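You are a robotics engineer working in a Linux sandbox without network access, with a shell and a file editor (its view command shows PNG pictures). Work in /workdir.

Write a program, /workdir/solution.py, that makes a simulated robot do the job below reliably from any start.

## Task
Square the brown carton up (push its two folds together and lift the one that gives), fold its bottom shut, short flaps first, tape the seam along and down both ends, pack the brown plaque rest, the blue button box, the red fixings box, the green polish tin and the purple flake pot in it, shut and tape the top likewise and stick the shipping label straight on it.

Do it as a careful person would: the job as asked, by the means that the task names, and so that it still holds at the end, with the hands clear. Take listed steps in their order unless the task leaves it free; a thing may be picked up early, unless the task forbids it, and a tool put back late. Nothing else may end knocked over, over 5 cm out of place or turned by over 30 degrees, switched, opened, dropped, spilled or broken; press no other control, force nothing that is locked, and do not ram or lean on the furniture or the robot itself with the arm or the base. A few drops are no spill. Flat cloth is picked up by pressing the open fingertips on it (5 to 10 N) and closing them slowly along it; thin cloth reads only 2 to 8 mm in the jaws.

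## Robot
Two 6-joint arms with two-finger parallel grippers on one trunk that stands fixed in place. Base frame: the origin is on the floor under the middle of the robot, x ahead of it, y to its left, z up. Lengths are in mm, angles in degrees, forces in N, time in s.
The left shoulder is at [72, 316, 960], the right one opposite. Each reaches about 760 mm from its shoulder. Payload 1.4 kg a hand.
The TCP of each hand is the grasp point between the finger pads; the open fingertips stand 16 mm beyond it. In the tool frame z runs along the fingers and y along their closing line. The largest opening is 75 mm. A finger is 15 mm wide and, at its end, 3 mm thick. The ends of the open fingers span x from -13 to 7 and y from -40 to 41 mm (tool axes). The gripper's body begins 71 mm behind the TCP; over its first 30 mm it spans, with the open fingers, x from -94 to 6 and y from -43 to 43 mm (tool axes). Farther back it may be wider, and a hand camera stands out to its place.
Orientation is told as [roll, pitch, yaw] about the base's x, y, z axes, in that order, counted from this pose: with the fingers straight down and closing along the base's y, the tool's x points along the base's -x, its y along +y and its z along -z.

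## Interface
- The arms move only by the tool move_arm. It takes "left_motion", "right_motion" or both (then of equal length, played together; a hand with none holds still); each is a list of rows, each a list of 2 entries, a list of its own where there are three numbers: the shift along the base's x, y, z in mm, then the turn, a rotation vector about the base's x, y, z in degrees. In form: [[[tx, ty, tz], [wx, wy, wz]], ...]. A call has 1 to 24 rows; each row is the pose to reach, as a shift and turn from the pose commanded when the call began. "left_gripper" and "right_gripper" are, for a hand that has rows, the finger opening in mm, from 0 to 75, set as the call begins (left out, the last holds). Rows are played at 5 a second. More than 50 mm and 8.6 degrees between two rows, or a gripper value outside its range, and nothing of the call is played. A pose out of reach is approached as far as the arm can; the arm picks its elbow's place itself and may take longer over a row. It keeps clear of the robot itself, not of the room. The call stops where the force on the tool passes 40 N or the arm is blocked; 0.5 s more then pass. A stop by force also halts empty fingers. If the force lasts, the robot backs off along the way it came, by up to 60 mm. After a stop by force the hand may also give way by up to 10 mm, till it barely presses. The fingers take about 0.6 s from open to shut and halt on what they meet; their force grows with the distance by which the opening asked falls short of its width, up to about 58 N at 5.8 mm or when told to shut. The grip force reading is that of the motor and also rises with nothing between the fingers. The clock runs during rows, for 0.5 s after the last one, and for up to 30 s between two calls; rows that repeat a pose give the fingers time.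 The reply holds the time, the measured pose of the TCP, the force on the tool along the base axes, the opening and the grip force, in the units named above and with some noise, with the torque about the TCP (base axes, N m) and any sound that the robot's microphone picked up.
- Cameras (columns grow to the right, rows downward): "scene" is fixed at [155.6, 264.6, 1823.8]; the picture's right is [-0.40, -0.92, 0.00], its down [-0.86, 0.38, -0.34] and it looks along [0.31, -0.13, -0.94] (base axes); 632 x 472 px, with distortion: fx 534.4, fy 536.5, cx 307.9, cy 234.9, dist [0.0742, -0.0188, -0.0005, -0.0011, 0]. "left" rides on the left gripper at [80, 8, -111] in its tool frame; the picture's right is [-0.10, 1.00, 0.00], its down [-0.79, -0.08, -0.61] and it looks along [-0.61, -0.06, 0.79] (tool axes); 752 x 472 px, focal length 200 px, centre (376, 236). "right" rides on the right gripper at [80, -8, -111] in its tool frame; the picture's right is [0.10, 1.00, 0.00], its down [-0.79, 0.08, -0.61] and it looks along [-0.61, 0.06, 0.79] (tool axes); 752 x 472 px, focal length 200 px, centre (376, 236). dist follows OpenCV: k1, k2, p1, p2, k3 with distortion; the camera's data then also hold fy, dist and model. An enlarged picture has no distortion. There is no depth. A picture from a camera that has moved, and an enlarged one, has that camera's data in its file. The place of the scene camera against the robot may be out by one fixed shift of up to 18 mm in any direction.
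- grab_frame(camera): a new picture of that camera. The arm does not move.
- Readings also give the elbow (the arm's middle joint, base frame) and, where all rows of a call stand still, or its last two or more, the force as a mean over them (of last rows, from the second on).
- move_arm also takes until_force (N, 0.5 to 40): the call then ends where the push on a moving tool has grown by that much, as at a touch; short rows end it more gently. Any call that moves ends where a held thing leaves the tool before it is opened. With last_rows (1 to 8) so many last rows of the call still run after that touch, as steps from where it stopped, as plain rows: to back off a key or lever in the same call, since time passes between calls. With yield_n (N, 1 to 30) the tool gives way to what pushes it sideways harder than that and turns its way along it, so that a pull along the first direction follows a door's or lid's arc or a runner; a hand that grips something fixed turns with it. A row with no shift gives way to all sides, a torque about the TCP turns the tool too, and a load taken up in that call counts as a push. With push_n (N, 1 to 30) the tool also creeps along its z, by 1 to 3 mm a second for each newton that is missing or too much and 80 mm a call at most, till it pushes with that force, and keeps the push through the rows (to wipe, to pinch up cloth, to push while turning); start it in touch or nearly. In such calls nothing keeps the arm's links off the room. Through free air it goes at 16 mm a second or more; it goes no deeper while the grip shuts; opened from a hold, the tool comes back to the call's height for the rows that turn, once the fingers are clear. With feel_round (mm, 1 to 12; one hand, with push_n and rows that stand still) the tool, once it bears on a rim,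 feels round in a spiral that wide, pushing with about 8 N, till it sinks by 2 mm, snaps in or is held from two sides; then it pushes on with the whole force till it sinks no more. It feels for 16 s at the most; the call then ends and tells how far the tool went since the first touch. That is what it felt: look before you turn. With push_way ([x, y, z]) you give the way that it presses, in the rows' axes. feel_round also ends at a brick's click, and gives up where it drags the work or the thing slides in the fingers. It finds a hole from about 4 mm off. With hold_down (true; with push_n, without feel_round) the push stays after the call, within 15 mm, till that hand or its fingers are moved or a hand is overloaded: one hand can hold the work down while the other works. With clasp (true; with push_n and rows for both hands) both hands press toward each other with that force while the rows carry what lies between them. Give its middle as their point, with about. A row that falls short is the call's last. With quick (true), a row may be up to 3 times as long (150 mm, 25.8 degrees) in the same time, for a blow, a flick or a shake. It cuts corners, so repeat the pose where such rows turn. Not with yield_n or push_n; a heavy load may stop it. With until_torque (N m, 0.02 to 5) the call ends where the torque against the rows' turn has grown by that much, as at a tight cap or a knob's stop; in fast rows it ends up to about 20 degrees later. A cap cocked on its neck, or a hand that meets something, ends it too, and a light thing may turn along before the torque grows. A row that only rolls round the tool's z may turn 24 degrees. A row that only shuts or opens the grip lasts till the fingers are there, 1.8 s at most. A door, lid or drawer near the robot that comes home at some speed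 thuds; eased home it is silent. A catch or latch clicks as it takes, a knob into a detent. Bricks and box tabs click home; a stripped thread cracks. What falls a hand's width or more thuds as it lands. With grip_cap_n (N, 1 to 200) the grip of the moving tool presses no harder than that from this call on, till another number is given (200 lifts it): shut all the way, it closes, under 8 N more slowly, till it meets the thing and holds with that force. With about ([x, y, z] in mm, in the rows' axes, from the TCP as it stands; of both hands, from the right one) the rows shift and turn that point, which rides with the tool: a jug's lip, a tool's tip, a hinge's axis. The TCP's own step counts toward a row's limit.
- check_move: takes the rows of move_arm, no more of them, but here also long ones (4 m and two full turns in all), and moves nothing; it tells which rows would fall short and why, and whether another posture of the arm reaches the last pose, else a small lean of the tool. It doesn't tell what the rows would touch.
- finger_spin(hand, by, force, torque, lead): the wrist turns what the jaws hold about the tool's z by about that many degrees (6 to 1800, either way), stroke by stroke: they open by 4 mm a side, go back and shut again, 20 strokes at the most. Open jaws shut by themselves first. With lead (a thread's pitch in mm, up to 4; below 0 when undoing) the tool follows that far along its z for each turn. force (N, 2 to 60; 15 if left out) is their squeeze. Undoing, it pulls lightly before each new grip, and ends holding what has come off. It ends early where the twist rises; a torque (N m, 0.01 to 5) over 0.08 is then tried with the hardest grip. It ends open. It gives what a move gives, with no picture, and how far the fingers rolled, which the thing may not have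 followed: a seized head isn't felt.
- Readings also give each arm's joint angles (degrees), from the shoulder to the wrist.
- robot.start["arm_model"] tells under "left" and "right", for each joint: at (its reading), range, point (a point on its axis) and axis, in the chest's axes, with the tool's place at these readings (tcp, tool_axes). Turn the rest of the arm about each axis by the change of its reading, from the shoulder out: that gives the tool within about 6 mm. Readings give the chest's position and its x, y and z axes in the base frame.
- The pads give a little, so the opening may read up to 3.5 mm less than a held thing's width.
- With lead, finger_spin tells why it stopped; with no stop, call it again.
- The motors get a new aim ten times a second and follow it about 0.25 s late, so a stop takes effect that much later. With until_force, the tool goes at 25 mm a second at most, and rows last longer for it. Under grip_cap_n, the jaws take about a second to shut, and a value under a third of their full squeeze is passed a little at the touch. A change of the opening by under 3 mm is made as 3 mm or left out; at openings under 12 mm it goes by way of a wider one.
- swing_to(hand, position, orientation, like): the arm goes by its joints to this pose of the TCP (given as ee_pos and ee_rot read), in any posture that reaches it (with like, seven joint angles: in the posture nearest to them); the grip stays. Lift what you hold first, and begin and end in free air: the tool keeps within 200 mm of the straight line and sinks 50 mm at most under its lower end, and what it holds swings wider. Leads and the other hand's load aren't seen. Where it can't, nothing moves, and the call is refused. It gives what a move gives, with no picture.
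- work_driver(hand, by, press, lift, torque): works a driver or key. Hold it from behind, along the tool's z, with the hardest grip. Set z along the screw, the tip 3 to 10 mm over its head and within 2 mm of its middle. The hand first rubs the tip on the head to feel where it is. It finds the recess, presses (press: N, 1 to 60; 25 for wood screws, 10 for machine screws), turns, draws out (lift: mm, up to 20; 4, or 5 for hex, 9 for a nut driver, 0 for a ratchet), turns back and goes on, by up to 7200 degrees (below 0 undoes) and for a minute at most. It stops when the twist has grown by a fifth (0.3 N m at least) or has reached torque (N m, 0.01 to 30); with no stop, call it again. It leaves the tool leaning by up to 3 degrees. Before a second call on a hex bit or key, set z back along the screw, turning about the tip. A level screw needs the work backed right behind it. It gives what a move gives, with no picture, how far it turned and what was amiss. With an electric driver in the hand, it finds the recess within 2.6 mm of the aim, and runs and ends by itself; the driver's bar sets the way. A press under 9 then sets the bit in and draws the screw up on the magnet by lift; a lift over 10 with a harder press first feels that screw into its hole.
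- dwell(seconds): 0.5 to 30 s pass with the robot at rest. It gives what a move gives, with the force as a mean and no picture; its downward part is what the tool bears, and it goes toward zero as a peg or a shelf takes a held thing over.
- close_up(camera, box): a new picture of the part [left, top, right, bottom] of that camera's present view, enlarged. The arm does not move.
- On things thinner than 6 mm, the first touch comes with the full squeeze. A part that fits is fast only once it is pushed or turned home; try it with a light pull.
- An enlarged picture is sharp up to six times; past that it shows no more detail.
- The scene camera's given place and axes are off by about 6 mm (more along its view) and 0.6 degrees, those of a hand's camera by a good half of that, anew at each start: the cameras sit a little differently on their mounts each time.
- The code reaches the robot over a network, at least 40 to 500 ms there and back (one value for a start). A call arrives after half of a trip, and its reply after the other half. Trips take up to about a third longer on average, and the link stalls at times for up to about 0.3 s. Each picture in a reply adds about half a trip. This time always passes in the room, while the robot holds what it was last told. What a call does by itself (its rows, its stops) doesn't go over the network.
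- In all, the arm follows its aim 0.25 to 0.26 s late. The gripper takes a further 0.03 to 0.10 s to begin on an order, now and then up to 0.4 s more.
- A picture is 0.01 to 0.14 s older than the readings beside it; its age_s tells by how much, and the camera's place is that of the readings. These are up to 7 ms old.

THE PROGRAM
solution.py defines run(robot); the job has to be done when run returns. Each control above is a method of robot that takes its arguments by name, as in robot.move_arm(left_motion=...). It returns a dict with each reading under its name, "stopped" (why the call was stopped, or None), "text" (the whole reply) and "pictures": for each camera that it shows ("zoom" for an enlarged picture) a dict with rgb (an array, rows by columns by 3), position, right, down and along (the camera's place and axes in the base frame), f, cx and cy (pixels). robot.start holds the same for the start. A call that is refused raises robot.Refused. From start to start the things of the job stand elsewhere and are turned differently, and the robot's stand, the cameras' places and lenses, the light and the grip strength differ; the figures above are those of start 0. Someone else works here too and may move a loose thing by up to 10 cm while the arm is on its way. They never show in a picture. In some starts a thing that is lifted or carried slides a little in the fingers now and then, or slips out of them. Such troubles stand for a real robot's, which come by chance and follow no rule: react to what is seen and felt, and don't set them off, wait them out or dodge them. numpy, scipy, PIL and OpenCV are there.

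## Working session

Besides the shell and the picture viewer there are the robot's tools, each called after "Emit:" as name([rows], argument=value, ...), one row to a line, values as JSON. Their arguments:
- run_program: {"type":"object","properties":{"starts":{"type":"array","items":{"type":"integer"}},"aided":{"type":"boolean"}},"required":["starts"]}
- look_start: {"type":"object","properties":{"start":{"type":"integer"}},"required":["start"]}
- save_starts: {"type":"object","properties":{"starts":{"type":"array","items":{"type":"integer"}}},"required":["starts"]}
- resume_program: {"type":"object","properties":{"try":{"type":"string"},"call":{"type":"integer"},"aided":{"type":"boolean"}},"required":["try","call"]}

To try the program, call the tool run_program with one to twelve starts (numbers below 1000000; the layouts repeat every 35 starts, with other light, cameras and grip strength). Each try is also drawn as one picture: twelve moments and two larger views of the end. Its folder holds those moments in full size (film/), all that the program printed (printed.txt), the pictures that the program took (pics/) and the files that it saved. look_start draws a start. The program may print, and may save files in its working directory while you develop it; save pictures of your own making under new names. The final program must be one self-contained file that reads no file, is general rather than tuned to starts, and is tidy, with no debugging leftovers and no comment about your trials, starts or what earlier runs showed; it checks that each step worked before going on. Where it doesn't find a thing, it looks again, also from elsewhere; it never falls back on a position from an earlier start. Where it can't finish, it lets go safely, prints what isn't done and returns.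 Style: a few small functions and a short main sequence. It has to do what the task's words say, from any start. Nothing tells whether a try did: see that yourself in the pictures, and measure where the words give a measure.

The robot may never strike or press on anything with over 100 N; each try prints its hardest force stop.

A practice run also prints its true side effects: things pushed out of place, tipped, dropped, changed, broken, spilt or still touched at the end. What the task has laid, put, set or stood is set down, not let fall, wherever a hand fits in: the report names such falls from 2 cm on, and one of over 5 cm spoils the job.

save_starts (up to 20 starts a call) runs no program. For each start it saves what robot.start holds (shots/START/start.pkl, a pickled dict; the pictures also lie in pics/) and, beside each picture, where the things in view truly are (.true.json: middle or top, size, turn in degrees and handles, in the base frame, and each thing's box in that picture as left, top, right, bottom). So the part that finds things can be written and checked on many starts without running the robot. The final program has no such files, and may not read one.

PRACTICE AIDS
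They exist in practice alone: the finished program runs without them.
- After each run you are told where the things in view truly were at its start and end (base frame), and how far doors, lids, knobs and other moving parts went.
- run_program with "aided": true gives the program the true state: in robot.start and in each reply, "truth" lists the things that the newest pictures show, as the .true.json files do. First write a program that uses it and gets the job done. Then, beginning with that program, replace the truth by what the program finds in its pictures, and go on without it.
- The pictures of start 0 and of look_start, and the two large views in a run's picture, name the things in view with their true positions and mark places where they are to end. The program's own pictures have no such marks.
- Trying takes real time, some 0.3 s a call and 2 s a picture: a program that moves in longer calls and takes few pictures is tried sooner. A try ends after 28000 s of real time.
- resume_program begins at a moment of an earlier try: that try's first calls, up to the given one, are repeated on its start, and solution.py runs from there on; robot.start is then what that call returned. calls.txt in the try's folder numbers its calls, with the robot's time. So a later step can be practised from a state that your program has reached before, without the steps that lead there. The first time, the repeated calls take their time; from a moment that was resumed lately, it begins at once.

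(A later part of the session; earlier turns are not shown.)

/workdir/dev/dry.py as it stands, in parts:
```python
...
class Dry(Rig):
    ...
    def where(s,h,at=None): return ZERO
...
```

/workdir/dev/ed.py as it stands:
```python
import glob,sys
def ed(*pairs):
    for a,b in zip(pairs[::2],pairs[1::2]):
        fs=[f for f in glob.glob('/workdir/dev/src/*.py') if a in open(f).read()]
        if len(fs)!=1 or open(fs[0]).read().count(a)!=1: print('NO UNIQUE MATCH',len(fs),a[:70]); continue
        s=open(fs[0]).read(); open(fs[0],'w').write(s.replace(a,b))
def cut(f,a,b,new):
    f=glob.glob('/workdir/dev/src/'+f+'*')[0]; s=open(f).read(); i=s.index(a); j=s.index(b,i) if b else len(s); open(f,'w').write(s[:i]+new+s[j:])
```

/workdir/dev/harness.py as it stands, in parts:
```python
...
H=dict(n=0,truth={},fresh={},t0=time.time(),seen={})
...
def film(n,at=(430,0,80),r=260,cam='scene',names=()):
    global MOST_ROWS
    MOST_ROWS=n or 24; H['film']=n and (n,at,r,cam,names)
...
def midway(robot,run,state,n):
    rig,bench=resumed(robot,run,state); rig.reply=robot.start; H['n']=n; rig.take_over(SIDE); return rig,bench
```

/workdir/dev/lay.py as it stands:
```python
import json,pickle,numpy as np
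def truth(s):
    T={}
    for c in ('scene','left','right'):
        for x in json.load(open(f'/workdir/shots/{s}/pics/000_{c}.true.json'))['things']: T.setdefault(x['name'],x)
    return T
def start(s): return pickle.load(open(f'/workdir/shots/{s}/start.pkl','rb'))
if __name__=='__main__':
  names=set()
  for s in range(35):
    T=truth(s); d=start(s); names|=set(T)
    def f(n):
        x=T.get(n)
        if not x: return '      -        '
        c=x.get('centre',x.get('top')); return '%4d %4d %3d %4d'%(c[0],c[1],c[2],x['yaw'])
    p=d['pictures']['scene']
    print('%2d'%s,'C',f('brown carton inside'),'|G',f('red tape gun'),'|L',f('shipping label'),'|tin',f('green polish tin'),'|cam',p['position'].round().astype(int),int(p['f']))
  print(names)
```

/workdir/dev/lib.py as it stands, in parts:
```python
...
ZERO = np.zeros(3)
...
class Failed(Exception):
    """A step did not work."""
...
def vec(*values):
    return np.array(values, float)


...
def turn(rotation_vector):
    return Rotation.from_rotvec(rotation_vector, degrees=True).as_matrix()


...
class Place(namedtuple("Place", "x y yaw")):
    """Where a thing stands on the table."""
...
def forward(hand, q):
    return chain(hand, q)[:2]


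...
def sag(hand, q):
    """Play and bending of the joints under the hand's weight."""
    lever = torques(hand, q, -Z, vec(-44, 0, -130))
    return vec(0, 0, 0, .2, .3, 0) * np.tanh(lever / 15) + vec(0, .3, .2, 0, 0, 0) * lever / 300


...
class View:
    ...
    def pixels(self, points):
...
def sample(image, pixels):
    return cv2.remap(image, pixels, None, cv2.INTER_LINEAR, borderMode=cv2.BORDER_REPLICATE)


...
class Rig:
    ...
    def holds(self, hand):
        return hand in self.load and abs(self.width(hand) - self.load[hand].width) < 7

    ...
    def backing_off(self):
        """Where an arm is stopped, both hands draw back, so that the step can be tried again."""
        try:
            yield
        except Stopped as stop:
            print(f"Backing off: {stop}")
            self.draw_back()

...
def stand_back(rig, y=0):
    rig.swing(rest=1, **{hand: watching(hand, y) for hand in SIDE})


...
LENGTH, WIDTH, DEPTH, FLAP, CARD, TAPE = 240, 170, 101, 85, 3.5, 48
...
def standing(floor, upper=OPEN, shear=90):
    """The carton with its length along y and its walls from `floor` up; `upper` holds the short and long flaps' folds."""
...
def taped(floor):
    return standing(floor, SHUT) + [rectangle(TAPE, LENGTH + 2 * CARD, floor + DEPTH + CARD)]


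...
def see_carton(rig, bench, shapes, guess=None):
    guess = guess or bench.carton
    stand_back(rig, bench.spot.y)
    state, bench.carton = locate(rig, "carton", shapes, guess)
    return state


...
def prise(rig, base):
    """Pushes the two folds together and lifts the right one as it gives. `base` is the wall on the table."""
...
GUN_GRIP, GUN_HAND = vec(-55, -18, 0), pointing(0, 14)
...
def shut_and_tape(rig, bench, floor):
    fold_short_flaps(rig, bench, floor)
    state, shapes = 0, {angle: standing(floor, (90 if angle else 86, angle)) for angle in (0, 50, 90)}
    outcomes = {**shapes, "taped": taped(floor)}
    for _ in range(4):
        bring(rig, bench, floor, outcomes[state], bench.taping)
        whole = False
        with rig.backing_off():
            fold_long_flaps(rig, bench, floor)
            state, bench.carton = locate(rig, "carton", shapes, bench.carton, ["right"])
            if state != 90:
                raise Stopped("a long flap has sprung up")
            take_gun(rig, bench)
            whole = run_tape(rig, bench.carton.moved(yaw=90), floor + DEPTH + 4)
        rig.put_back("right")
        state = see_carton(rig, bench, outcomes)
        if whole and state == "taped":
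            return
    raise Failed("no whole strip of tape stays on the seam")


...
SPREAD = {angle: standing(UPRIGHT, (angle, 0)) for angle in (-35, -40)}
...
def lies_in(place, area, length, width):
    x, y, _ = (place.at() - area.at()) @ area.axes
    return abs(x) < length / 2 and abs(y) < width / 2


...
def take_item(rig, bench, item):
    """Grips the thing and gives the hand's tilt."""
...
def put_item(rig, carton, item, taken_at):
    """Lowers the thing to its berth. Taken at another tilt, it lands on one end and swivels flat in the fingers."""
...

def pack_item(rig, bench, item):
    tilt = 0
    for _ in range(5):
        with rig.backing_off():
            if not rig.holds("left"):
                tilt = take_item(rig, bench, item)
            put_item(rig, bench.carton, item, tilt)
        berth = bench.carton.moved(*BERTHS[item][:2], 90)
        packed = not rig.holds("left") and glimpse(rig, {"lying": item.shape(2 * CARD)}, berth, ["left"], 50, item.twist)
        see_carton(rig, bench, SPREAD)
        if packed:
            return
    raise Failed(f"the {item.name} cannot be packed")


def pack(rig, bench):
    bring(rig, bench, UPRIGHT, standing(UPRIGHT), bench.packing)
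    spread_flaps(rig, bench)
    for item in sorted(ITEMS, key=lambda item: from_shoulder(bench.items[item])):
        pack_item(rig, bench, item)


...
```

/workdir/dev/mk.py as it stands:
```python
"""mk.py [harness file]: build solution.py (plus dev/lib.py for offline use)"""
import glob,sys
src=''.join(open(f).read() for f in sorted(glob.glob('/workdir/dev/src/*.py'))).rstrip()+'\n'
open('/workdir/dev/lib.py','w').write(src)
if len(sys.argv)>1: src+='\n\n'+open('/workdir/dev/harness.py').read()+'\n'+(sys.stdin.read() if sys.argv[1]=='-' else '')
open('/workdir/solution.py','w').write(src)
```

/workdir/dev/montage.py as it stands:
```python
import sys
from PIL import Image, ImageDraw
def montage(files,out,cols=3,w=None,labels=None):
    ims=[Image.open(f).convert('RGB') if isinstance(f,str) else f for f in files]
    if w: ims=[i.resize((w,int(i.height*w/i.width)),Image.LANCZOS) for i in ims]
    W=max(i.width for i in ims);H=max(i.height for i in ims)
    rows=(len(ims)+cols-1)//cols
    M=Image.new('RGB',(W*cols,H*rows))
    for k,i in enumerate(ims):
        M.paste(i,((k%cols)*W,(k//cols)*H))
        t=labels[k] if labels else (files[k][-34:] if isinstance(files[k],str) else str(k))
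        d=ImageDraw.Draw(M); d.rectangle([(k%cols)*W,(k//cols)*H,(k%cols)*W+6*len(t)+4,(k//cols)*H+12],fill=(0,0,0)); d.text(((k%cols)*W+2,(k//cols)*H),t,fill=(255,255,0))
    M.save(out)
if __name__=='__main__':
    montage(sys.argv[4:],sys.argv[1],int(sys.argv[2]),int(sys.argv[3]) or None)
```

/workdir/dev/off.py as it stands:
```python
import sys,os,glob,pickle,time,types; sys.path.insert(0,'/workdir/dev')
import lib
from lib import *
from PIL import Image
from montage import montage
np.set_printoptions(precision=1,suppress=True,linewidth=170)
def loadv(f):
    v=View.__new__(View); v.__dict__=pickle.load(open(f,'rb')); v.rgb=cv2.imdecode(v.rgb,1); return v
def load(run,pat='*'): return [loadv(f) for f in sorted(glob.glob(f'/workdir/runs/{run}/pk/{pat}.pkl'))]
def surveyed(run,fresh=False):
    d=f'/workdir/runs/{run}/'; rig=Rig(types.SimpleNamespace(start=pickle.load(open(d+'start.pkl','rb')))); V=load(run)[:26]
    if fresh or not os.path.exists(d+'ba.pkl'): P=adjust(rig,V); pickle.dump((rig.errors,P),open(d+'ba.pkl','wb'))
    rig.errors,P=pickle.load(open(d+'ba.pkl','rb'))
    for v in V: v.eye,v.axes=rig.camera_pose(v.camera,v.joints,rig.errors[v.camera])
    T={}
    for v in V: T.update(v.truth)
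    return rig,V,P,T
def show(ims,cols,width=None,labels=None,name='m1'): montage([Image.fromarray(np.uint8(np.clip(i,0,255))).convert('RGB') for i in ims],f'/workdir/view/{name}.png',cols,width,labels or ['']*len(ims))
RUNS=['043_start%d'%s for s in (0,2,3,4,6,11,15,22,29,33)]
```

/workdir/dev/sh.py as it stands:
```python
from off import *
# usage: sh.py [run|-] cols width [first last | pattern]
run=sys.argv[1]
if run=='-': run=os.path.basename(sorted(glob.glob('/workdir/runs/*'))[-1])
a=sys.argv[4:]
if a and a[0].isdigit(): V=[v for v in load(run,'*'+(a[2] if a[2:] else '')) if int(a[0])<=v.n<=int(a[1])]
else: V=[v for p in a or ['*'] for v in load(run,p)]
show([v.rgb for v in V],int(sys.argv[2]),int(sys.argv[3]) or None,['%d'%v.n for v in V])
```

```bash
cd /workdir; grep -n -B6 -A10 "held thing left" runs/057_start15/log.txt | cut -c1-220 | head -30; echo; grep -n -B5 -A12 "NOTE.*held thing left" runs/059_start33/log.txt | cut -c1-220
```

```text
201-== 248 t621 real 754 take_item
202-    . 249 t626 take_item:1083 l [502 374 230] e[ 3 -2  0] F[0 0 0] w75
203-SEE 251 t626 green polish tin 0 [560.5 391.4   0. ] off [2.3 5.3 0. ] s1.19 cpu0 true [567.0, 389.0, 766.0] yaw -86.0 tilt 0
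204-    . 252 t630 take_item:1092 l [555 388  77] e[-6 -3 -3] F[0 1 1] w75
205-    . 253 t632 take_item:1093 l [559 390  20] e[-1 -1  0] F[-1  0  2] w75
206-    . 254 t635 take_item:1094 l [560 390  20] e[ 0 -2  0] F[-3 -1  1] w53
207:  NOTE 255 ['heard: thud', 'stopped in row 6 (left hand): the held thing left the tool; the commanded pose is now the measured one']
208-    . 255 t638 put_item:1108 l [562 391 232] e[1 0 2] F[-3 -1 -1] w22
209:EXC Stopped('stopped in row 6 (left hand): the held thing left the tool; the commanded pose is now the measured one') ['run:1168', 'g:1219', 'pack:1121', 'put_item:1108', 'move:305', 'play:285', 'check:290']
210-== 255 t638 real 765 end

186-    . 233 t538 take_item:1096 l [421 415 230] e[1 0 0] F[-4  0 -2] w66
187-SEE 235 t538 red fixings box 0 [477.1 436.  -54.8] off [ 0.   2.3 -1.2] s1.87 cpu1 true [472.0, 436.0, 770.0] yaw -54.0 tilt 0
188-    . 236 t543 take_item:1105 l [472 434  91] e[-5 -2  1] F[0 0 1] w66
189-    . 237 t546 take_item:1106 l [476 437  32] e[-1  1  2] F[0 0 1] w66
190-    . 238 t549 take_item:1107 l [477 436  30] e[0 0 0] F[-2 -2  2] w42
191:  NOTE 239 ['stopped in row 5 (left hand): the held thing left the tool; the commanded pose is now the measured one']
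192-    . 239 t551 put_item:1121 l [479 437 189] e[  2   1 -51] F[ 1  1 -1] w25
193-Backing off: stopped in row 5 (left hand): the held thing left the tool; the commanded pose is now the measured one
194-    . 240 t553 draw_back:348 l [465 460 239] e[2 2 0] F[-2 -2 -1] w0
195-    . 241 t554 draw_back:348 r [ 310 -241  404] e[ 1 -3 -3] F[0 1 0] w0
196-    . 242 t556 stand_back:520 l [332 332 369] e[ 2  3 -1] F[1 1 0] w0 r [ 326 -212  368] e[-4 -1 -2] F[0 0 2] w0
197-SEE 246 t557 carton 0 [425.6  60.    0.8] off [ 0.6 -0.6  0. ] s0.71 cpu1 true [422  62 792] yaw -89 tilt 90 bt1 lt-39 rt-37 rw88
198-== 246 t557 real 877 take_item
199-    . 247 t563 take_item:1096 l [421 417 230] e[1 0 0] F[-4 -1 -2] w66
200-SEE 249 t563 red fixings box 0 [496.3 442.7 -49. ] off [19.2  6.8  5.7] s1.71 cpu1 true [491.0, 443.0, 770.0] yaw -48.0 tilt 0
201-    . 250 t568 take_item:1105 l [491 441  91] e[-6 -1  1] F[0 0 1] w66
202-    . 251 t570 take_item:1106 l [495 443  32] e[-2  0  2] F[-1  0  1] w66
203-    . 252 t574 take_item:1107 l [496 444  30] e[0 2 0] F[-2 -1  0] w42
--
257-    . 315 t719 take_item:1096 l [523 528 232] e[3 0 2] F[-5 -3 -2] w66
258-SEE 317 t719 brown plaque rest 0 [528.2 532.2 -45.5] off [-46.3 -21.9   8.8] s1.78 cpu1 true [521.0, 534.0, 767.0] yaw -45.0 tilt 0
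259-    . 318 t726 take_item:1105 l [527 531  92] e[-2 -2  2] F[-2 -1  1] w66
260-    . 319 t728 take_item:1106 l [529 532  33] e[0 0 3] F[ 0 -1  2] w66
261-    . 320 t732 take_item:1107 l [528 533  32] e[0 1 2] F[4 3 4] w42
262:  NOTE 321 ['stopped in row 6 (left hand): the held thing left the tool; the commanded pose is now the measured one']
263-    . 321 t734 put_item:1121 l [529 533 237] e[ 1  1 -3] F[-2 -1 -2] w25
264-Backing off: stopped in row 6 (left hand): the held thing left the tool; the commanded pose is now the measured one
265-    . 322 t735 draw_back:348 l [522 529 276] e[ 2  0 -2] F[5 2 2] w0
266-    . 323 t737 draw_back:348 r [ 310 -242  404] e[ 1 -4 -3] F[-1  1 -3] w0
267-    . 324 t742 stand_back:520 l [331 331 370] e[1 2 0] F[1 1 1] w0 r [ 325 -212  368] e[-5 -1 -2] F[0 0 2] w0
268-SEE 328 t743 carton 0 [424.4  60.6   0.8] off [-1.2 -0.6 -0.2] s0.71 cpu1 true [422  62 792] yaw -89 tilt 90 bt1 lt-39 rt-37 rw88
269-== 328 t743 real 1109 take_item
270-    . 329 t749 take_item:1096 l [476 505 231] e[2 0 1] F[-5 -3 -3] w66
271-SEE 331 t749 brown plaque rest 0 [545.6 549.2 -39.9] off [17.4 17.   5.7] s1.97 cpu1 true [540.0, 550.0, 767.0] yaw -39.0 tilt 0
272-    . 332 t756 take_item:1105 l [541 546  95] e[-5 -4  3] F[-1 -1  1] w66
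273-    . 333 t758 take_item:1106 l [545 549  35] e[0 0 3] F[1 0 1] w66
274-    . 334 t762 take_item:1107 l [546 549  33] e[0 0 1] F[0 0 1] w43
```

```bash
cd /workdir/dev; python sh.py 067_start2 3 500; grep -n "run_tape\|take_gun" ../runs/066_start2/log.txt | cut -c1-200 | head -40
```

```text
82:== 120 t277 real 480 take_gun
83:    . 121 t281 take_gun:1025 r [ 295 -377  216] e[-1  2  2] F[0 0 0] w55
85:    . 124 t285 take_gun:1028 r [ 295 -382   45] e[-2  1  1] F[0 1 2] w55
86:    . 125 t287 take_gun:1029 r [ 296 -383   45] e[-1  0  1] F[-3  2  0] w22
87:    . 126 t289 take_gun:1030 r [ 302 -385  246] e[ 5 -2  2] F[ 1  1 -5] w22
88:    . 127 t293 run_tape:1048 r [ 578 -242  231] e[ -1 -11  -4] F[-3  2 -5] w22
89:    . 128 t295 run_tape:1049 r [603 -20 240] e[ 4 -2 10] F[-6  0 -6] w22
90:    . 129 t297 run_tape:1050 l [439 -54 182] e[  2  -3 -10] F[ 0  1 14] w0 r [594 -23 139] e[-2 -4  6] F[-7  0 -6] w22
91:    . 130 t300 run_tape:1051 l [443 -48 183] e[ 5  3 -9] F[-5 -3 13] w0 r [577 -23 174] e[-2 -2 -6] F[ 4  2 -7] w22
92:    . 131 t305 run_tape:1052 l [431 -55 182] e[ -7  -4 -10] F[ 0 -2 12] w0 r [537 -47 199] e[ 41 -13  -3] F[11  3  2] w22
94:    . 132 t307 run_tape:1053 l [424   6 184] e[-5 -1 -8] F[ 0  2 16] w0
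96:    . 133 t312 run_tape:1054 l [424   5 184] e[-5 -1 -8] F[ 0  2 14] w0 r [299 -64 188] e[-9 -1 12] F[ 0 -2 -2] w22
97:    . 134 t313 run_tape:1054 l [424   5 184] e[-5 -1 -8] F[ 0  2 15] w0 r [300 -66 171] e[-8 -3 -5] F[-1  0 -2] w22
98:    . 135 t316 run_tape:1055 l [420  -1 181] e[ -9  -8 -11] F[ 9  5 16] w0 r [307 -64 144] e[-6 -2 -1] F[-7 -2  0] w22
99:    . 136 t318 run_tape:1056 l [420  -1 181] e[ -9  -8 -11] F[ 9  4 16] w0 r [310 -51 151] e[-3 11 21] F[-13  -1  -1] w23
100:    . 137 t320 run_tape:1057 l [424   4 183] e[-5 -2 -9] F[-1  0 14] w0 r [290 -65 222] e[-1  0  2] F[ 0  0 -6] w22
101:    . 138 t322 run_tape:1058 l [431 107 270] e[ 2  1 -2] F[ 0 -1 -2] w0 r [ 578 -237  236] e[-2 -5  1] F[-4  2 -6] w22
120:== 157 t362 real 577 take_gun
121:    . 158 t366 take_gun:1025 r [ 295 -377  215] e[-2  2  1] F[2 0 0] w55
123:    . 161 t370 take_gun:1028 r [ 301 -385   45] e[-3  1  1] F[0 0 2] w55
124:    . 162 t372 take_gun:1029 r [ 302 -386   45] e[-2  0  1] F[0 0 2] w22
125:    . 163 t374 take_gun:1030 r [ 309 -389  246] e[ 5 -2  2] F[ 0  1 -6] w22
126:    . 164 t378 run_tape:1048 r [ 566 -247  232] e[ -2 -10  -3] F[-3  1 -5] w22
127:    . 165 t380 run_tape:1049 r [589 -24 241] e[ 1  0 11] F[-5  1 -6] w22
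128:    . 166 t382 run_tape:1050 l [425 -57 182] e[ -1  -1 -10] F[-1  3 14] w0 r [584 -27 139] e[-1 -3  6] F[ 0  0 -3] w22
130:    . 167 t386 run_tape:1051 l [432 -51 183] e[ 6  4 -9] F[-7  0 14] w0 r [565 -28 173] e[-3 -2 -7] F[ 9  1 -6] w22
132:    . 168 t390 run_tape:1052 l [427 -56 182] e[  1  -1 -10] F[ 3  2 15] w0 r [494 -37 199] e[10  2 -3] F[4 0 5] w22
134:    . 169 t392 run_tape:1053 l [412   2 183] e[-6  0 -9] F[-1  3 16] w0
136:    . 170 t398 run_tape:1054 l [412   1 184] e[-6 -1 -8] F[ 0  4 14] w0 r [291 -69 189] e[-6 -2 13] F[ 1 -1 -2] w22
137:    . 171 t399 run_tape:1054 l [412   1 184] e[-6 -1 -8] F[ 0  4 15] w0 r [291 -69 172] e[-5 -2 -4] F[-1 -2 -2] w22
139:    . 172 t401 run_tape:1055 l [407  -4 181] e[-11  -6 -11] F[ 7  6 15] w0 r [306 -71 150] e[ 5 -5  5] F[-7 -2 -1] w22
141:    . 173 t403 run_tape:1056 l [407  -4 181] e[-11  -6 -11] F[ 6  5 15] w0 r [308 -62 146] e[ 7  4 16] F[-11   0  -2] w22
142:    . 174 t405 run_tape:1057 l [411   0 184] e[-6 -2 -8] F[-2  3 15] w0 r [279 -69 221] e[-1  0  1] F[ 0  0 -7] w22
143:    . 175 t408 run_tape:1058 l [421 102 270] e[ 3  0 -2] F[ 0 -1 -2] w0 r [ 562 -241  233] e[-5 -4 -2] F[-3  2 -5] w22
```

View /workdir/view/m1.png

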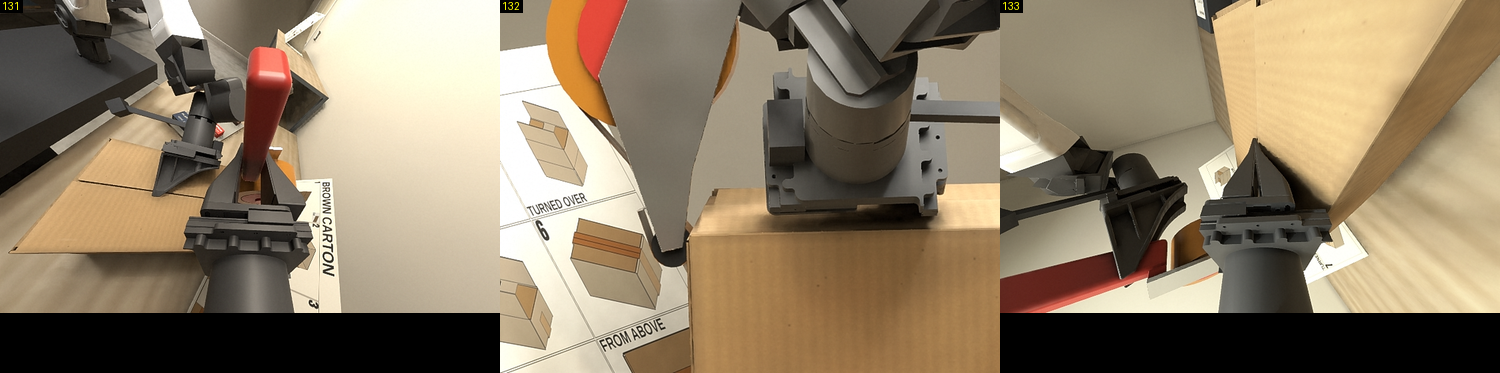

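```bash
cd /workdir/dev; cat > t.py <<'E'
from off import *
import lay
v=load('067_start2','131*')[0]
d=pickle.load(open('/workdir/runs/067_start2/state_133.pkl','rb'))[0]
eye,frame=d['mount']['right']; e=d['errors']['right']; eye=eye+e[6:9]; frame=turn(e[9:])@frame
print(eye,v.focal,v.size,{k:x for k,x in v.truth.items() if 'gun' in k or 'tape' in k})
tcp,tool=forward('right',v.joints+e[:6]+sag('right',v.joints))
for k,x in v.truth.items():
    if 'gun' in k and 'centre' in x: print(k,GUN_HAND@((vec(*x['centre'])-tcp)@tool)+GUN_GRIP)
v.eye,v.axes=ZERO,GUN_HAND@frame; eye=GUN_HAND@eye; print('eye in gun axes',eye)
A=np.arange(-.6,1.1,.01); fan=np.array([vec(a,0,-1) for a in A])
rgb=sample(v.rgb,v.pixels(fan[:,None]+np.linspace(-.3,.5,321)[:,None]*Y)).astype(float)
red=rgb[...,0]>1.7*rgb[...,1]; w=red.sum(1)/400
for a,x in list(zip(A,w))[::5]: print('%.2f %.3f'%(a,x), (eye+vec(a,0,-1)*21.5/max(x,.01)).round(1))
show([rgb,red*255],2,600)
E
python t.py
```

```text
[  86.4  -11.8 -115. ] [199.7 199.7] [752. 472.] {'red tape gun': {'name': 'red tape gun', 'centre': [569.0, -14.0, 1060.0], 'size': [307.0, 125.0, 58.0], 'yaw': 25.0, 'tilt': 96, 'foot_top_z': [892.0, 1228.0], 'handles': [[518.0, -32.0, 1139.0]]}}
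red tape gun [-0.7  0.5 -6.6]
eye in gun axes [-111.6  -11.8   90.7]
-0.60 0.000 [-1401.6   -11.8 -2059.3]
-0.55 0.000 [-1294.1   -11.8 -2059.3]
-0.50 0.000 [-1186.6   -11.8 -2059.3]
-0.45 0.000 [-1079.1   -11.8 -2059.3]
-0.40 0.000 [ -971.6   -11.8 -2059.3]
-0.35 0.000 [ -864.1   -11.8 -2059.3]
-0.30 0.000 [ -756.6   -11.8 -2059.3]
-0.25 0.000 [ -649.1   -11.8 -2059.3]
-0.20 0.000 [ -541.6   -11.8 -2059.3]
-0.15 0.000 [ -434.1   -11.8 -2059.3]
-0.10 0.000 [ -326.6   -11.8 -2059.3]
-0.05 0.000 [ -219.1   -11.8 -2059.3]
0.00 0.000 [ -111.6   -11.8 -2059.3]
0.05 0.000 [   -4.1   -11.8 -2059.3]
0.10 0.000 [  103.4   -11.8 -2059.3]
0.15 0.000 [  210.9   -11.8 -2059.3]
0.20 0.000 [  318.4   -11.8 -2059.3]
0.25 0.233 [-88.5 -11.8  -1.8]
0.30 0.263 [-87.1 -11.8   8.8]
0.35 0.113 [ -44.8  -11.8 -100.4]
0.40 0.318 [-84.6 -11.8  23. ]
0.45 0.315 [-80.9 -11.8  22.4]
0.50 0.318 [-77.8 -11.8  23. ]
0.55 0.307 [-73.2 -11.8  20.8]
0.60 0.312 [-70.4 -11.8  21.9]
0.65 0.307 [-66.2 -11.8  20.8]
0.70 0.302 [-61.9 -11.8  19.6]
0.75 0.300 [-57.9 -11.8  19. ]
0.80 0.297 [-53.8 -11.8  18.4]
0.85 0.320 [-54.5 -11.8  23.5]
0.90 0.367 [-59.  -11.8  32.2]
0.95 0.355 [-54.1 -11.8  30.1]
1.00 0.282 [-35.5 -11.8  14.6]
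1.05 0.270 [-28.  -11.8  11.1]
1.10 0.275 [-25.6 -11.8  12.5]
```

View /workdir/view/m1.png

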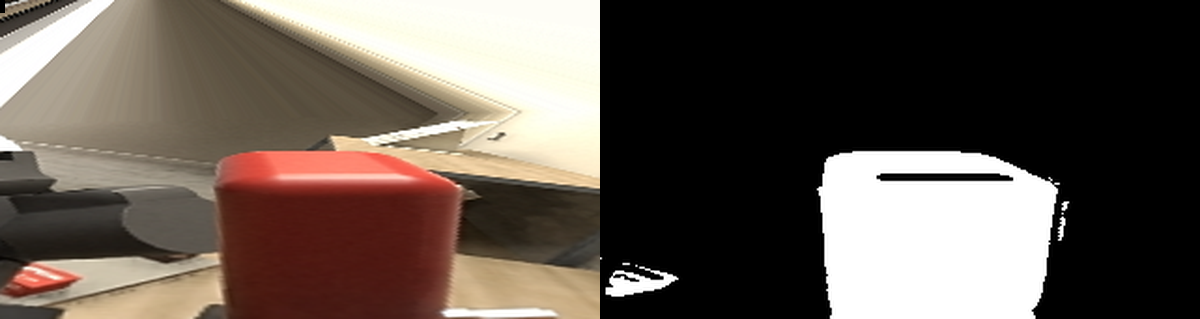

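```bash
cd /workdir/dev; python - <<'E'
from ed import *
cut('5','def pack_item','def pack(','''def pack_item(rig, bench, item):
    tilt = 0
    for _ in range(5):
        with rig.backing_off():
            if not rig.holds("left"):
                tilt = take_item(rig, bench, item)
            try:
                put_item(rig, bench.carton, item, tilt)
            finally:
                bench.items[item] = Place(*rig.where("left")[:2], bench.items[item].yaw)
        see_carton(rig, bench, SPREAD)
        if not rig.holds("left") and lies_in(bench.items[item], bench.carton, WIDTH, LENGTH):
            return
    raise Failed(f"the {item.name} cannot be packed")


''')
ed('outcomes = {**shapes, "taped": taped(floor)}','outcomes = {**shapes, 78: standing(floor, (90, 78)), "taped": taped(floor)}')
E
python mk.py; OMP_NUM_THREADS=1 python dry.py plan | sort -n | awk '{printf "%s | ", $0} NR%3==0{print ""}'; echo; grep -E "prise|drag_flat|SEE" ../runs/066_start19/log.txt | cut -c1-200 | head -14; for s in 33 0 1 2 3 5 7 10 11 13 14; do grep -m2 prise ../runs/066_start$s/log.txt | tail -1 | cut -c1-150; done
```

```text
0 [417.5  59.8   0. ] 13 [415.   34.8   0. ] | 1 [417.2 -40.5   0. ] 13 [415.   0.   0.] | 2 [400.  -46.7   0. ] 12 [415.   0.   0.] | 
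3 [430. -39.   0.] 11 [415.  -13.1   0. ] | 4 [418.5  58.8   0. ] 13 [415.   27.8   0. ] | 5 [410.   -9.8   0. ] 13 [415.   0.   0.] | 
6 [459.  -44.8   0. ] 13 [459.   -7.6   0. ] | 7 [341.2  37.3   0. ] 8 [415.   33.3   0. ] | 8 [445.  12.   0.] 12 [445.   2.   0.] | 
9 [415.9  -1.5   0. ] 14 [415.   0.   0.] | 10 [416.1  71.1   0. ] 14 [415.   55.1   0. ] | 11 [495.   -0.9   0. ] 14 [495.   0.   0.] | 
12 [402. -38.   0.] 13 [415.  -31.8   0. ] | 13 [329.7 -50.6   0. ] 1 [415.  -54.6   0. ] | 14 [310.  -87.8   0. ] -2 [415.  -94.8   0. ] | 
15 [410.   -3.6   0. ] 14 [415.   0.   0.] | 16 [370.   37.5   0. ] 10 [415.    0.5   0. ] | 17 [417.7  -6.7   0. ] 14 [415.   0.   0.] | 
18 [370.7  57.3   0. ] 10 [415.   35.3   0. ] | 19 [500.  -58.2   0. ] 7 [415.  -54.7   0. ] | 20 [444.9  -9.8   0. ] 10 [415.   0.   0.] | 
21 [374.9  39.2   0. ] 10 [415.   17.2   0. ] | 22 [374.7  55.3   0. ] 10 [415.   27.3   0. ] | 23 [412.2  29.5   0. ] 13 [415.    1.5   0. ] | 
24 [409.7 -64.6   0. ] 13 [415.  -72.4   0. ] | 25 [410.  59.   0.] 13 [415.  22.   0.] | 26 [416.7  63.4   0. ] 13 [415.   38.4   0. ] | 
27 [455.  35.   0.] 14 [455.  22.   0.] | 28 [411.5  -0.2   0. ] 14 [415.   0.   0.] | 29 [410.5  -0.8   0. ] 14 [415.   0.   0.] | 
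30 [410.   64.5   0. ] 13 [415.   27.5   0. ] | 31 [340.   49.8   0. ] 7 [415.   12.8   0. ] | 32 [412.  44.   0.] 13 [415.  22.   0.] | 
33 [440.   93.5   0. ] 11 [415.   59.5   0. ] | 34 [358.6  29.9   0. ] 6 [415.   37.9   0. ] | 
SEE 44 t79 carton 2 [338.2  -0.3   6.3] off [-0.6 -3.3  0.7] s0.73 cpu2 true [357 -73 747] yaw -81 tilt 0 rw2
    . 45 t85 drag_flat:815 l [330  49  27] e[-3  4  2] F[0 0 1] w0 r [ 355 -215   29] e[-7 -1  4] F[0 0 1] w0
    . 46 t91 drag_flat:817 l [515  46  12] e[-5  0 -4] F[ 0 -1 -1] w0 r [ 516 -214   14] e[-4  0 -2] F[ 6  2 -1] w0
    . 47 t93 drag_flat:818 l [521  43 126] e[ 1 -2 -4] F[ 1  1 -2] w0 r [ 524 -214  127] e[ 4  0 -3] F[4 1 1] w0
SEE 51 t96 carton 2 [496.2  -7.8   3.5] off [-23.8  -8.5   3.5] s0.62 cpu1 yaw -84 tilt 0 
    . 52 t102 drag_flat:815 l [490  39  29] e[-4  2  4] F[0 1 2] w0 r [ 504 -223   28] e[-6  0  3] F[-1 -1  1] w0
    . 53 t104 drag_flat:817 l [515  45  13] e[-5 -1 -3] F[ 4 -2 -1] w0 r [ 518 -216   14] e[-2 -2 -2] F[ 6  1 -2] w0
    . 54 t106 drag_flat:818 l [521  44 129] e[ 1 -2 -1] F[ 0  1 -1] w0 r [ 521 -215  127] e[ 1 -1 -3] F[-1  0 -2] w0
SEE 58 t109 carton 2 [513.2   7.4   1.5] off [-6.8  6.8  1.5] s0.62 cpu1 yaw -86 tilt 0 
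    . 59 t115 prise:836 l [508 142  43] e[-2  1  2] F[1 0 1] w0 r [ 518 -298   41] e[-3  1  1] F[-5 -1  1] w0
    . 60 t119 prise:837 l [497  49  30] e[-13 -81  29] F[ 2  0 -1] w0 r [ 518 -209   15] e[-2 77 -3] F[ 0 -7  0] w0
    . 61 t122 prise:838 l [508 112  11] e[ -2 -16   3] F[ 5  0 -1] w0 r [ 513 -150  145] e[-5  9 -7] F[6 1 1] w0
    . 62 t125 prise:839 l [515 143 108] e[ 5 -1 -3] F[ 0  0 -2] w0 r [ 525 -294  144] e[ 4  2 -4] F[ 2 -1 -2] w0
SEE 66 t128 carton 2 [491.3  75.7   6. ] off [-22.   68.2   4.5] s0.59 cpu8 yaw -82 tilt 0 
    . 60 t114 prise:837 l [435 289   2] e[ -5 -11   1] F[ 0 32 16] w0 r [ 443 -106   22] e[-8 10  5] F[  2 -27  -1] w0
    . 60 t111 prise:837 l [426 250   3] e[ -5 -13   2] F[ 2 32 16] w0 r [ 418 -142   22] e[-5 10  5] F[  0 -27   0] w0
    . 53 t115 prise:837 l [432 134   4] e[ -3 -13   3] F[ 3 28  5] w0 r [ 433 -257   15] e[-3 12 -2] F[  1 -25  -1] w0
    . 53 t90 prise:837 l [389 147   3] e[ -3 -11   2] F[ 7 28  7] w0 r [ 373 -249   18] e[0 8 0] F[  1 -25  -1] w0
    . 53 t109 prise:837 l [426 145   3] e[ -4 -12   2] F[ 4 29  7] w0 r [ 416 -249   17] e[-2 10 -1] F[  5 -26   1] w0
    . 53 t106 prise:837 l [398 197   4] e[-5 -9  3] F[ 3 29 12] w0 r [ 395 -201   22] e[-1  9  4] F[  3 -25   0] w0
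    . 60 t102 prise:837 l [374 241   3] e[ -7 -10   2] F[ 4 30 17] w0 r [ 363 -154   23] e[-1 10  5] F[ -1 -26   0] w0
    . 53 t100 prise:837 l [413 286   0] e[ -6 -15  -1] F[ 5 29 13] w0 r [ 409 -102   22] e[-5 12  5] F[ -2 -26   0] w0
    . 60 t102 prise:837 l [504 190   3] e[ -4 -17   2] F[ 7 31 11] w0 r [ 497 -195   17] e[-7 14 -1] F[  0 -27  -1] w0
    . 60 t102 prise:837 l [343 149   4] e[-5 -9  3] F[ 2 27  7] w0 r [ 338 -252   19] e[2 5 1] F[  0 -25   0] w0
    . 74 t135 prise:837 l [304 103   6] e[ 0 -9  5] F[-1 25  1] w0 r [ 297 -298   16] e[-1  5 -1] F[  1 -23   0] w0
```

```bash
cd /workdir/dev; ls ../runs/066_start19/*.pkl; python mk.py - <<'E'
def main(robot):
    rig,bench=midway(robot,'066_start19',39,58)
    stand_back(rig,bench.spot.y)
    global snap
    def snap(rig,_s=snap):
        if rig.where('left')[2]<25 and H['n']<100: _s(rig,'left',(511,130,5),45); _s(rig,'scene',(511,130,5),60)
    film(2); prise(rig,Place(513.2,7.4,1.5)); film(0)
E
```

```text
../runs/066_start19/state_114.pkl
../runs/066_start19/state_117.pkl
../runs/066_start19/state_40.pkl
```

Emit:
resume_program(try="066_start19", call=58, aided=true)

```text
start 19: the program ran to its end; ended at 110 s after 0 calls; force stops 0; side effects: none; picture: runs/068_start19/film.png
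truly, at the start (base frame, mm): brown carton middle [344.0, 11.0, 742.0], turned -81.0 degrees; brown plaque rest middle [364.0, 461.0, 767.0], turned 33.0 degrees; brown carton inside top [300.0, 4.0, 828.0], turned -81.0 degrees; blue button box middle [458.0, 236.0, 769.0], turned 33.0 degrees; red fixings box middle [483.0, 353.0, 770.0], turned 33.0 degrees; green polish tin middle [372.0, 377.0, 766.0], turned 33.0 degrees; purple flake pot middle [393.0, 298.0, 774.0], turned 33.0 degrees; shipping label middle [355.0, -525.0, 830.0], turned -88.0 degrees; order board middle [427.0, 347.0, 747.0], turned 33.0 degrees; brown carton front bottom flap middle [252.0, -3.0, 742.0], turned to 0.0 degrees (shut 90.0, open 0.0); brown carton left bottom flap middle [250.0, 32.0, 749.0], turned to 0.0 degrees (shut 90.0, open 0.0); brown carton back bottom flap middle [277.0, -171.0, 752.0], turned to 0.0 degrees (shut 90.0, open 0.0); brown carton left wall middle [339.0, 46.0, 749.0], turned to 2.0 degrees (shut 90.0, open 0.0); brown carton back wall middle [370.0, -157.0, 752.0], turned to 178.0 degrees (shut 90.0, open 0.0); brown carton right bottom flap middle [287.0, -205.0, 745.0], turned to -0.0 degrees (shut 90.0, open 0.0); brown carton right wall middle [375.0, -192.0, 745.0], turned to 2.0 degrees (shut 90.0, open 0.0)
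truly, at the end (base frame, mm): brown carton middle [519.0, 25.0, 742.0], turned -86.0 degrees; brown plaque rest middle [364.0, 461.0, 767.0], turned 33.0 degrees; brown carton inside top [475.0, 22.0, 828.0], turned -86.0 degrees; blue button box middle [458.0, 236.0, 769.0], turned 33.0 degrees; red fixings box middle [483.0, 353.0, 770.0], turned 33.0 degrees; green polish tin middle [372.0, 377.0, 766.0], turned 33.0 degrees; purple flake pot middle [393.0, 298.0, 774.0], turned 33.0 degrees; shipping label middle [355.0, -525.0, 830.0], turned -88.0 degrees; red tape gun middle [394.0, -367.0, 784.0], turned 2.0 degrees; label feeder middle [381.0, -524.0, 792.0], turned -88.0 degrees; packing board middle [398.0, -452.0, 747.0], turned -88.0 degrees; order board middle [427.0, 347.0, 747.0], turned 33.0 degrees; brown carton left bottom flap middle [427.0, 53.0, 749.0], turned to 0.0 degrees (shut 90.0, open 0.0); brown carton right bottom flap middle [445.0, -186.0, 745.0], turned to 0.0 degrees (shut 90.0, open 0.0); brown carton back bottom flap middle [439.0, -152.0, 752.0], turned to 0.0 degrees (shut 90.0, open 0.0); brown carton front bottom flap middle [426.0, 18.0, 742.0], turned to 0.1 degrees (shut 90.0, open 0.0)
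truly, parts that move: brown carton front bottom flap turns from 90 (shut) to 0 (open) degrees: 0 at the start, 0 to 0.1 on the way, 0.1 at the end; brown carton left bottom flap turns from 90 (shut) to 0 (open) degrees: 0 at the start, 0 to 0 on the way, 0 at the end; brown carton back bottom flap turns from 90 (shut) to 0 (open) degrees: 0 at the start, 0 to 0 on the way, 0 at the end; brown carton left wall turns from 90 (shut) to 0 (open) degrees: 2 at the start, 2 to 2 on the way, 2 at the end; brown carton back wall turns from 90 (shut) to 0 (open) degrees: 178 at the start, 178 to 178 on the way, 178 at the end; brown carton right bottom flap turns from 90 (shut) to 0 (open) degrees: -0 at the start, -0 to -0 on the way, 0 at the end; brown carton right wall turns from 90 (shut) to 0 (open) degrees: 2 at the start, 2 to 2 on the way, 2 at the end; brown carton right top flap turns from 90 (shut) to 0 (open) degrees: -0 at the start, -0 to -0 on the way, -0 at the end
```

```bash
cd /workdir; sed -i "s/'066_start19',39,58/'066_start19',40,58/" solution.py
```

```text
(no output)
```

Emit:
resume_program(try="066_start19", call=58, aided=true)

```text
start 19: the program ran to its end; ended at 152 s after 50 calls; force stops 0; side effects: none; picture: runs/069_start19/film.png
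truly, at the start (base frame, mm): brown carton middle [344.0, 11.0, 742.0], turned -81.0 degrees; brown plaque rest middle [364.0, 461.0, 767.0], turned 33.0 degrees; brown carton inside top [300.0, 4.0, 828.0], turned -81.0 degrees; blue button box middle [458.0, 236.0, 769.0], turned 33.0 degrees; red fixings box middle [483.0, 353.0, 770.0], turned 33.0 degrees; green polish tin middle [372.0, 377.0, 766.0], turned 33.0 degrees; purple flake pot middle [393.0, 298.0, 774.0], turned 33.0 degrees; shipping label middle [355.0, -525.0, 830.0], turned -88.0 degrees; order board middle [427.0, 347.0, 747.0], turned 33.0 degrees; brown carton front bottom flap middle [252.0, -3.0, 742.0], turned to 0.0 degrees (shut 90.0, open 0.0); brown carton left bottom flap middle [250.0, 32.0, 749.0], turned to 0.0 degrees (shut 90.0, open 0.0); brown carton back bottom flap middle [277.0, -171.0, 752.0], turned to 0.0 degrees (shut 90.0, open 0.0); brown carton left wall middle [339.0, 46.0, 749.0], turned to 2.0 degrees (shut 90.0, open 0.0); brown carton back wall middle [370.0, -157.0, 752.0], turned to 178.0 degrees (shut 90.0, open 0.0); brown carton right bottom flap middle [287.0, -205.0, 745.0], turned to -0.0 degrees (shut 90.0, open 0.0); brown carton right wall middle [375.0, -192.0, 745.0], turned to 2.0 degrees (shut 90.0, open 0.0)
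truly, at the end (base frame, mm): brown carton middle [495.0, 96.0, 742.0], turned -82.0 degrees; brown plaque rest middle [363.0, 508.0, 767.0], turned 28.0 degrees; brown carton inside top [451.0, 90.0, 828.0], turned -82.0 degrees; blue button box middle [437.0, 275.0, 769.0], turned 28.0 degrees; red fixings box middle [472.0, 390.0, 770.0], turned 28.0 degrees; green polish tin middle [364.0, 423.0, 766.0], turned 29.0 degrees; purple flake pot middle [378.0, 343.0, 774.0], turned 28.0 degrees; shipping label middle [355.0, -525.0, 830.0], turned -88.0 degrees; brown carton left wall middle [490.0, 131.0, 749.0], turned to 2.0 degrees (shut 90.0, open 0.0); brown carton left top flap middle [579.0, 143.0, 749.0], turned to 0.0 degrees (shut 90.0, open 0.0); brown carton front top flap middle [588.0, 109.0, 742.0], turned to 0.1 degrees (shut 90.0, open 0.0); brown carton left bottom flap middle [401.0, 118.0, 748.0], turned to 0.2 degrees (shut 90.0, open 0.0); brown carton front bottom flap middle [402.0, 83.0, 742.0], turned to 0.0 degrees (shut 90.0, open 0.0); red tape gun middle [394.0, -367.0, 784.0], turned 2.0 degrees; brown carton right wall middle [524.0, -107.0, 745.0], turned to 2.0 degrees (shut 90.0, open 0.0); brown carton right bottom flap middle [435.0, -120.0, 745.0], turned to -0.1 degrees (shut 90.0, open 0.0)
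truly, parts that move: brown carton front bottom flap turns from 90 (shut) to 0 (open) degrees: 0 at the start, 0 to 0.1 on the way, 0 at the end; brown carton left bottom flap turns from 90 (shut) to 0 (open) degrees: 0 at the start, 0 to 0.3 on the way, 0.2 at the end; brown carton back bottom flap turns from 90 (shut) to 0 (open) degrees: 0 at the start, 0 to 0 on the way, 0 at the end; brown carton left wall turns from 90 (shut) to 0 (open) degrees: 2 at the start, 2 to 2 on the way, 2 at the end; brown carton back wall turns from 90 (shut) to 0 (open) degrees: 178 at the start, 178 to 178 on the way, 178 at the end; brown carton right bottom flap turns from 90 (shut) to 0 (open) degrees: -0 at the start, -0.1 to -0 on the way, -0.1 at the end; brown carton right wall turns from 90 (shut) to 0 (open) degrees: 2 at the start, 2 to 2 on the way, 2 at the end; brown carton right top flap turns from 90 (shut) to 0 (open) degrees: -0 at the start, -0 to -0 on the way, -0 at the end
```

```bash
cd /workdir; ./L 'prise|EXC' | cut -c1-150 | head -16; ls runs/069_start19/pk | head -40 | tr '\n' ' '
```

```text
## 069_start19
    . 62 t114 prise:846 l [344 179 345] e[-166   38  304] F[-1  0 -1] w0 r [ 351 -350  347] e[-170  -51  308] F[-1  0 -3] w0
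    . 63 t115 prise:846 l [380 168 296] e[-130   28  255] F[0 0 0] w0 r [ 384 -334  296] e[-137  -36  256] F[ 1 -1  1] w0
    . 64 t117 prise:846 l [416 160 244] e[-94  20 203] F[-4  1 -2] w0 r [ 421 -325  246] e[-100  -26  206] F[-4  0 -2] w0
    . 65 t118 prise:846 l [453 155 195] e[-57  14 154] F[-3  0 -2] w0 r [ 464 -314  196] e[-57 -15 156] F[-4  0 -1] w0
    . 66 t119 prise:846 l [494 149 145] e[-16   8 104] F[-3  0 -1] w0 r [ 507 -302  144] e[-14  -4 104] F[-4  0 -2] w0
    . 67 t120 prise:846 l [509 143  82] e[-1  3 41] F[-1  0  0] w0 r [ 518 -297   82] e[-3  1 42] F[-1 -1  1] w0
    . 68 t121 prise:846 l [510 142  42] e[0 1 1] F[0 0 1] w0 r [ 515 -298   42] e[-6  1  2] F[1 0 0] w0
    . 69 t122 prise:847 l [510 141  20] e[ 0 12 19] F[0 0 0] w0 r [ 517 -298   20] e[ -4 -12   2] F[0 0 1] w0
    . 72 t124 prise:847 l [510 132   4] e[0 2 3] F[-2  1  1] w0 r [ 519 -287    2] e[ -2  -1 -16] F[-6  0  1] w0
    . 75 t126 prise:847 l [507 113   7] e[ -3 -16   6] F[-1  0  1] w0 r [ 520 -271    2] e[ -1  15 -16] F[ 1 -1  0] w0
    . 78 t128 prise:847 l [506  96  13] e[ -4 -34  12] F[-1  0  0] w0 r [ 522 -258    5] e[  1  28 -12] F[ 6 -4  2] w0
    . 81 t130 prise:847 l [504  79  19] e[ -6 -51  18] F[-2  1  0] w0 r [ 523 -250    6] e[  2  36 -11] F[ 2 -7  0] w0
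    . 84 t132 prise:847 l [501  61  27] e[ -9 -68  26] F[-3  1  1] w0 r [ 521 -225   11] e[ 0 61 -7] F[-5 -6  0] w0
    . 85 t133 prise:847 l [498  49  31] e[-12 -80  30] F[-1  1  0] w0 r [ 516 -208   13] e[-5 78 -5] F[ 2 -5 -3] w0
    . 86 t134 prise:848 l [505  67  27] e[ -5 -61  19] F[-5  0  2] w0 r [ 514 -211   37] e[  -4  -52 -115] F[ 5  1 -2] w0
070_left.pkl 071_scene.pkl 073_left.pkl 074_scene.pkl 076_left.pkl 077_scene.pkl 079_left.pkl 080_scene.pkl 082_left.pkl 083_scene.pkl 088_left.pkl 089_scene.pkl 091_left.pkl 092_scene.pkl 094_left.pkl 095_scene.pkl 097_left.pkl 098_scene.pkl 100_left.pkl 101_scene.pkl 
```

```bash
cd /workdir/dev; python sh.py 069_start19 3 480 '070*' '073*' '076*' '071*' '074*' '077*'; python - <<'E'
import pickle,glob,numpy as np
np.set_printoptions(precision=1,suppress=True,linewidth=170)
for s in (33,0,1,2,3,5,7,10,11,13,14,19):
    d=pickle.load(open(f'/workdir/runs/066_start{s}/state_40.pkl','rb'))[0]; print(s,d['table'][2].round(1),d['errors']['left'][:9],d['errors']['right'][:9])
E
```

```text
33 733.4 [ 0.7  0.3 -0.1 -1.9  0.2 -4.3 -0.8 -1.2  2.9] [ 0.1  0.2 -0.  -1.1  1.1 -0.6  2.7 -2.1 -0.5]
0 737.5 [-1.1 -0.1 -0.2  0.4 -1.1  1.9 -4.7  1.8  1.1] [ 1.2 -0.2 -0.3 -1.6  1.7  2.7 -2.9  1.5  2.2]
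1 739.2 [ 0.7 -0.5  0.6  2.2 -1.3  3.1 -3.1  0.5  0.1] [-1.4  0.1  0.2  5.1 -1.  -3.4  1.6 -0.1 -3.4]
2 736.2 [-0.6  0.   0.3 -1.1 -0.9  4.9  0.6 -4.7 -5.4] [ 0.2 -0.   0.3 -1.4  0.5 -0.4  5.4 -3.1 -3.9]
3 737.4 [ 0.9  0.1  0.1  0.4 -0.3 -0.9 -1.   2.2  0.6] [-0.8  0.5 -0.   2.8  0.1  0.5 -2.7  0.7  5.6]
5 739.0 [-1.  -0.1  0.   1.9 -0.6 -2.5  3.6  1.3 -6.3] [ 1.4  0.  -0.5  0.3  1.1 -0.8 -0.3 -3.2  6.9]
7 733.7 [-0.9  0.1  0.3 -2.6 -0.3  2.5 -0.4 -2.7  2.5] [ 1.2 -0.2  0.3 -4.4  1.   1.8 -5.5  2.7  0.1]
10 741.7 [-4.   0.1  0.5  7.6 -1.   0.9  0.9 -2.8 -2.4] [ 3.  -0.6  0.1 -0.3 -0.7  2.3 -4.1  1.7  3.5]
11 737.5 [-0.1 -0.3  0.1 -0.1  0.9  5.4 -0.9 -3.7  1.5] [ 0.2  0.1 -0.2 -0.3 -0.   7.5 -6.3 -1.2  3.3]
13 734.8 [ 0.5  0.3  0.   0.1  2.3 -1.2  4.4 -0.4 -2.3] [ 1.   0.3 -0.  -0.6  1.9  4.4 -2.7  2.3  1.9]
14 738.9 [ 0.7  0.2 -0.   4.2 -0.9 -0.7  5.8  2.6 -2.6] [-0.3  0.2  0.4  4.9  0.7 -2.   1.  -0.7  0.7]
19 738.4 [ 2.2 -0.3  0.5 -3.5 -1.3  0.5  1.6  0.3  5. ] [-3.3  0.2  0.6  3.4 -1.2  3.5 -2.3 -3.5  3. ]
```

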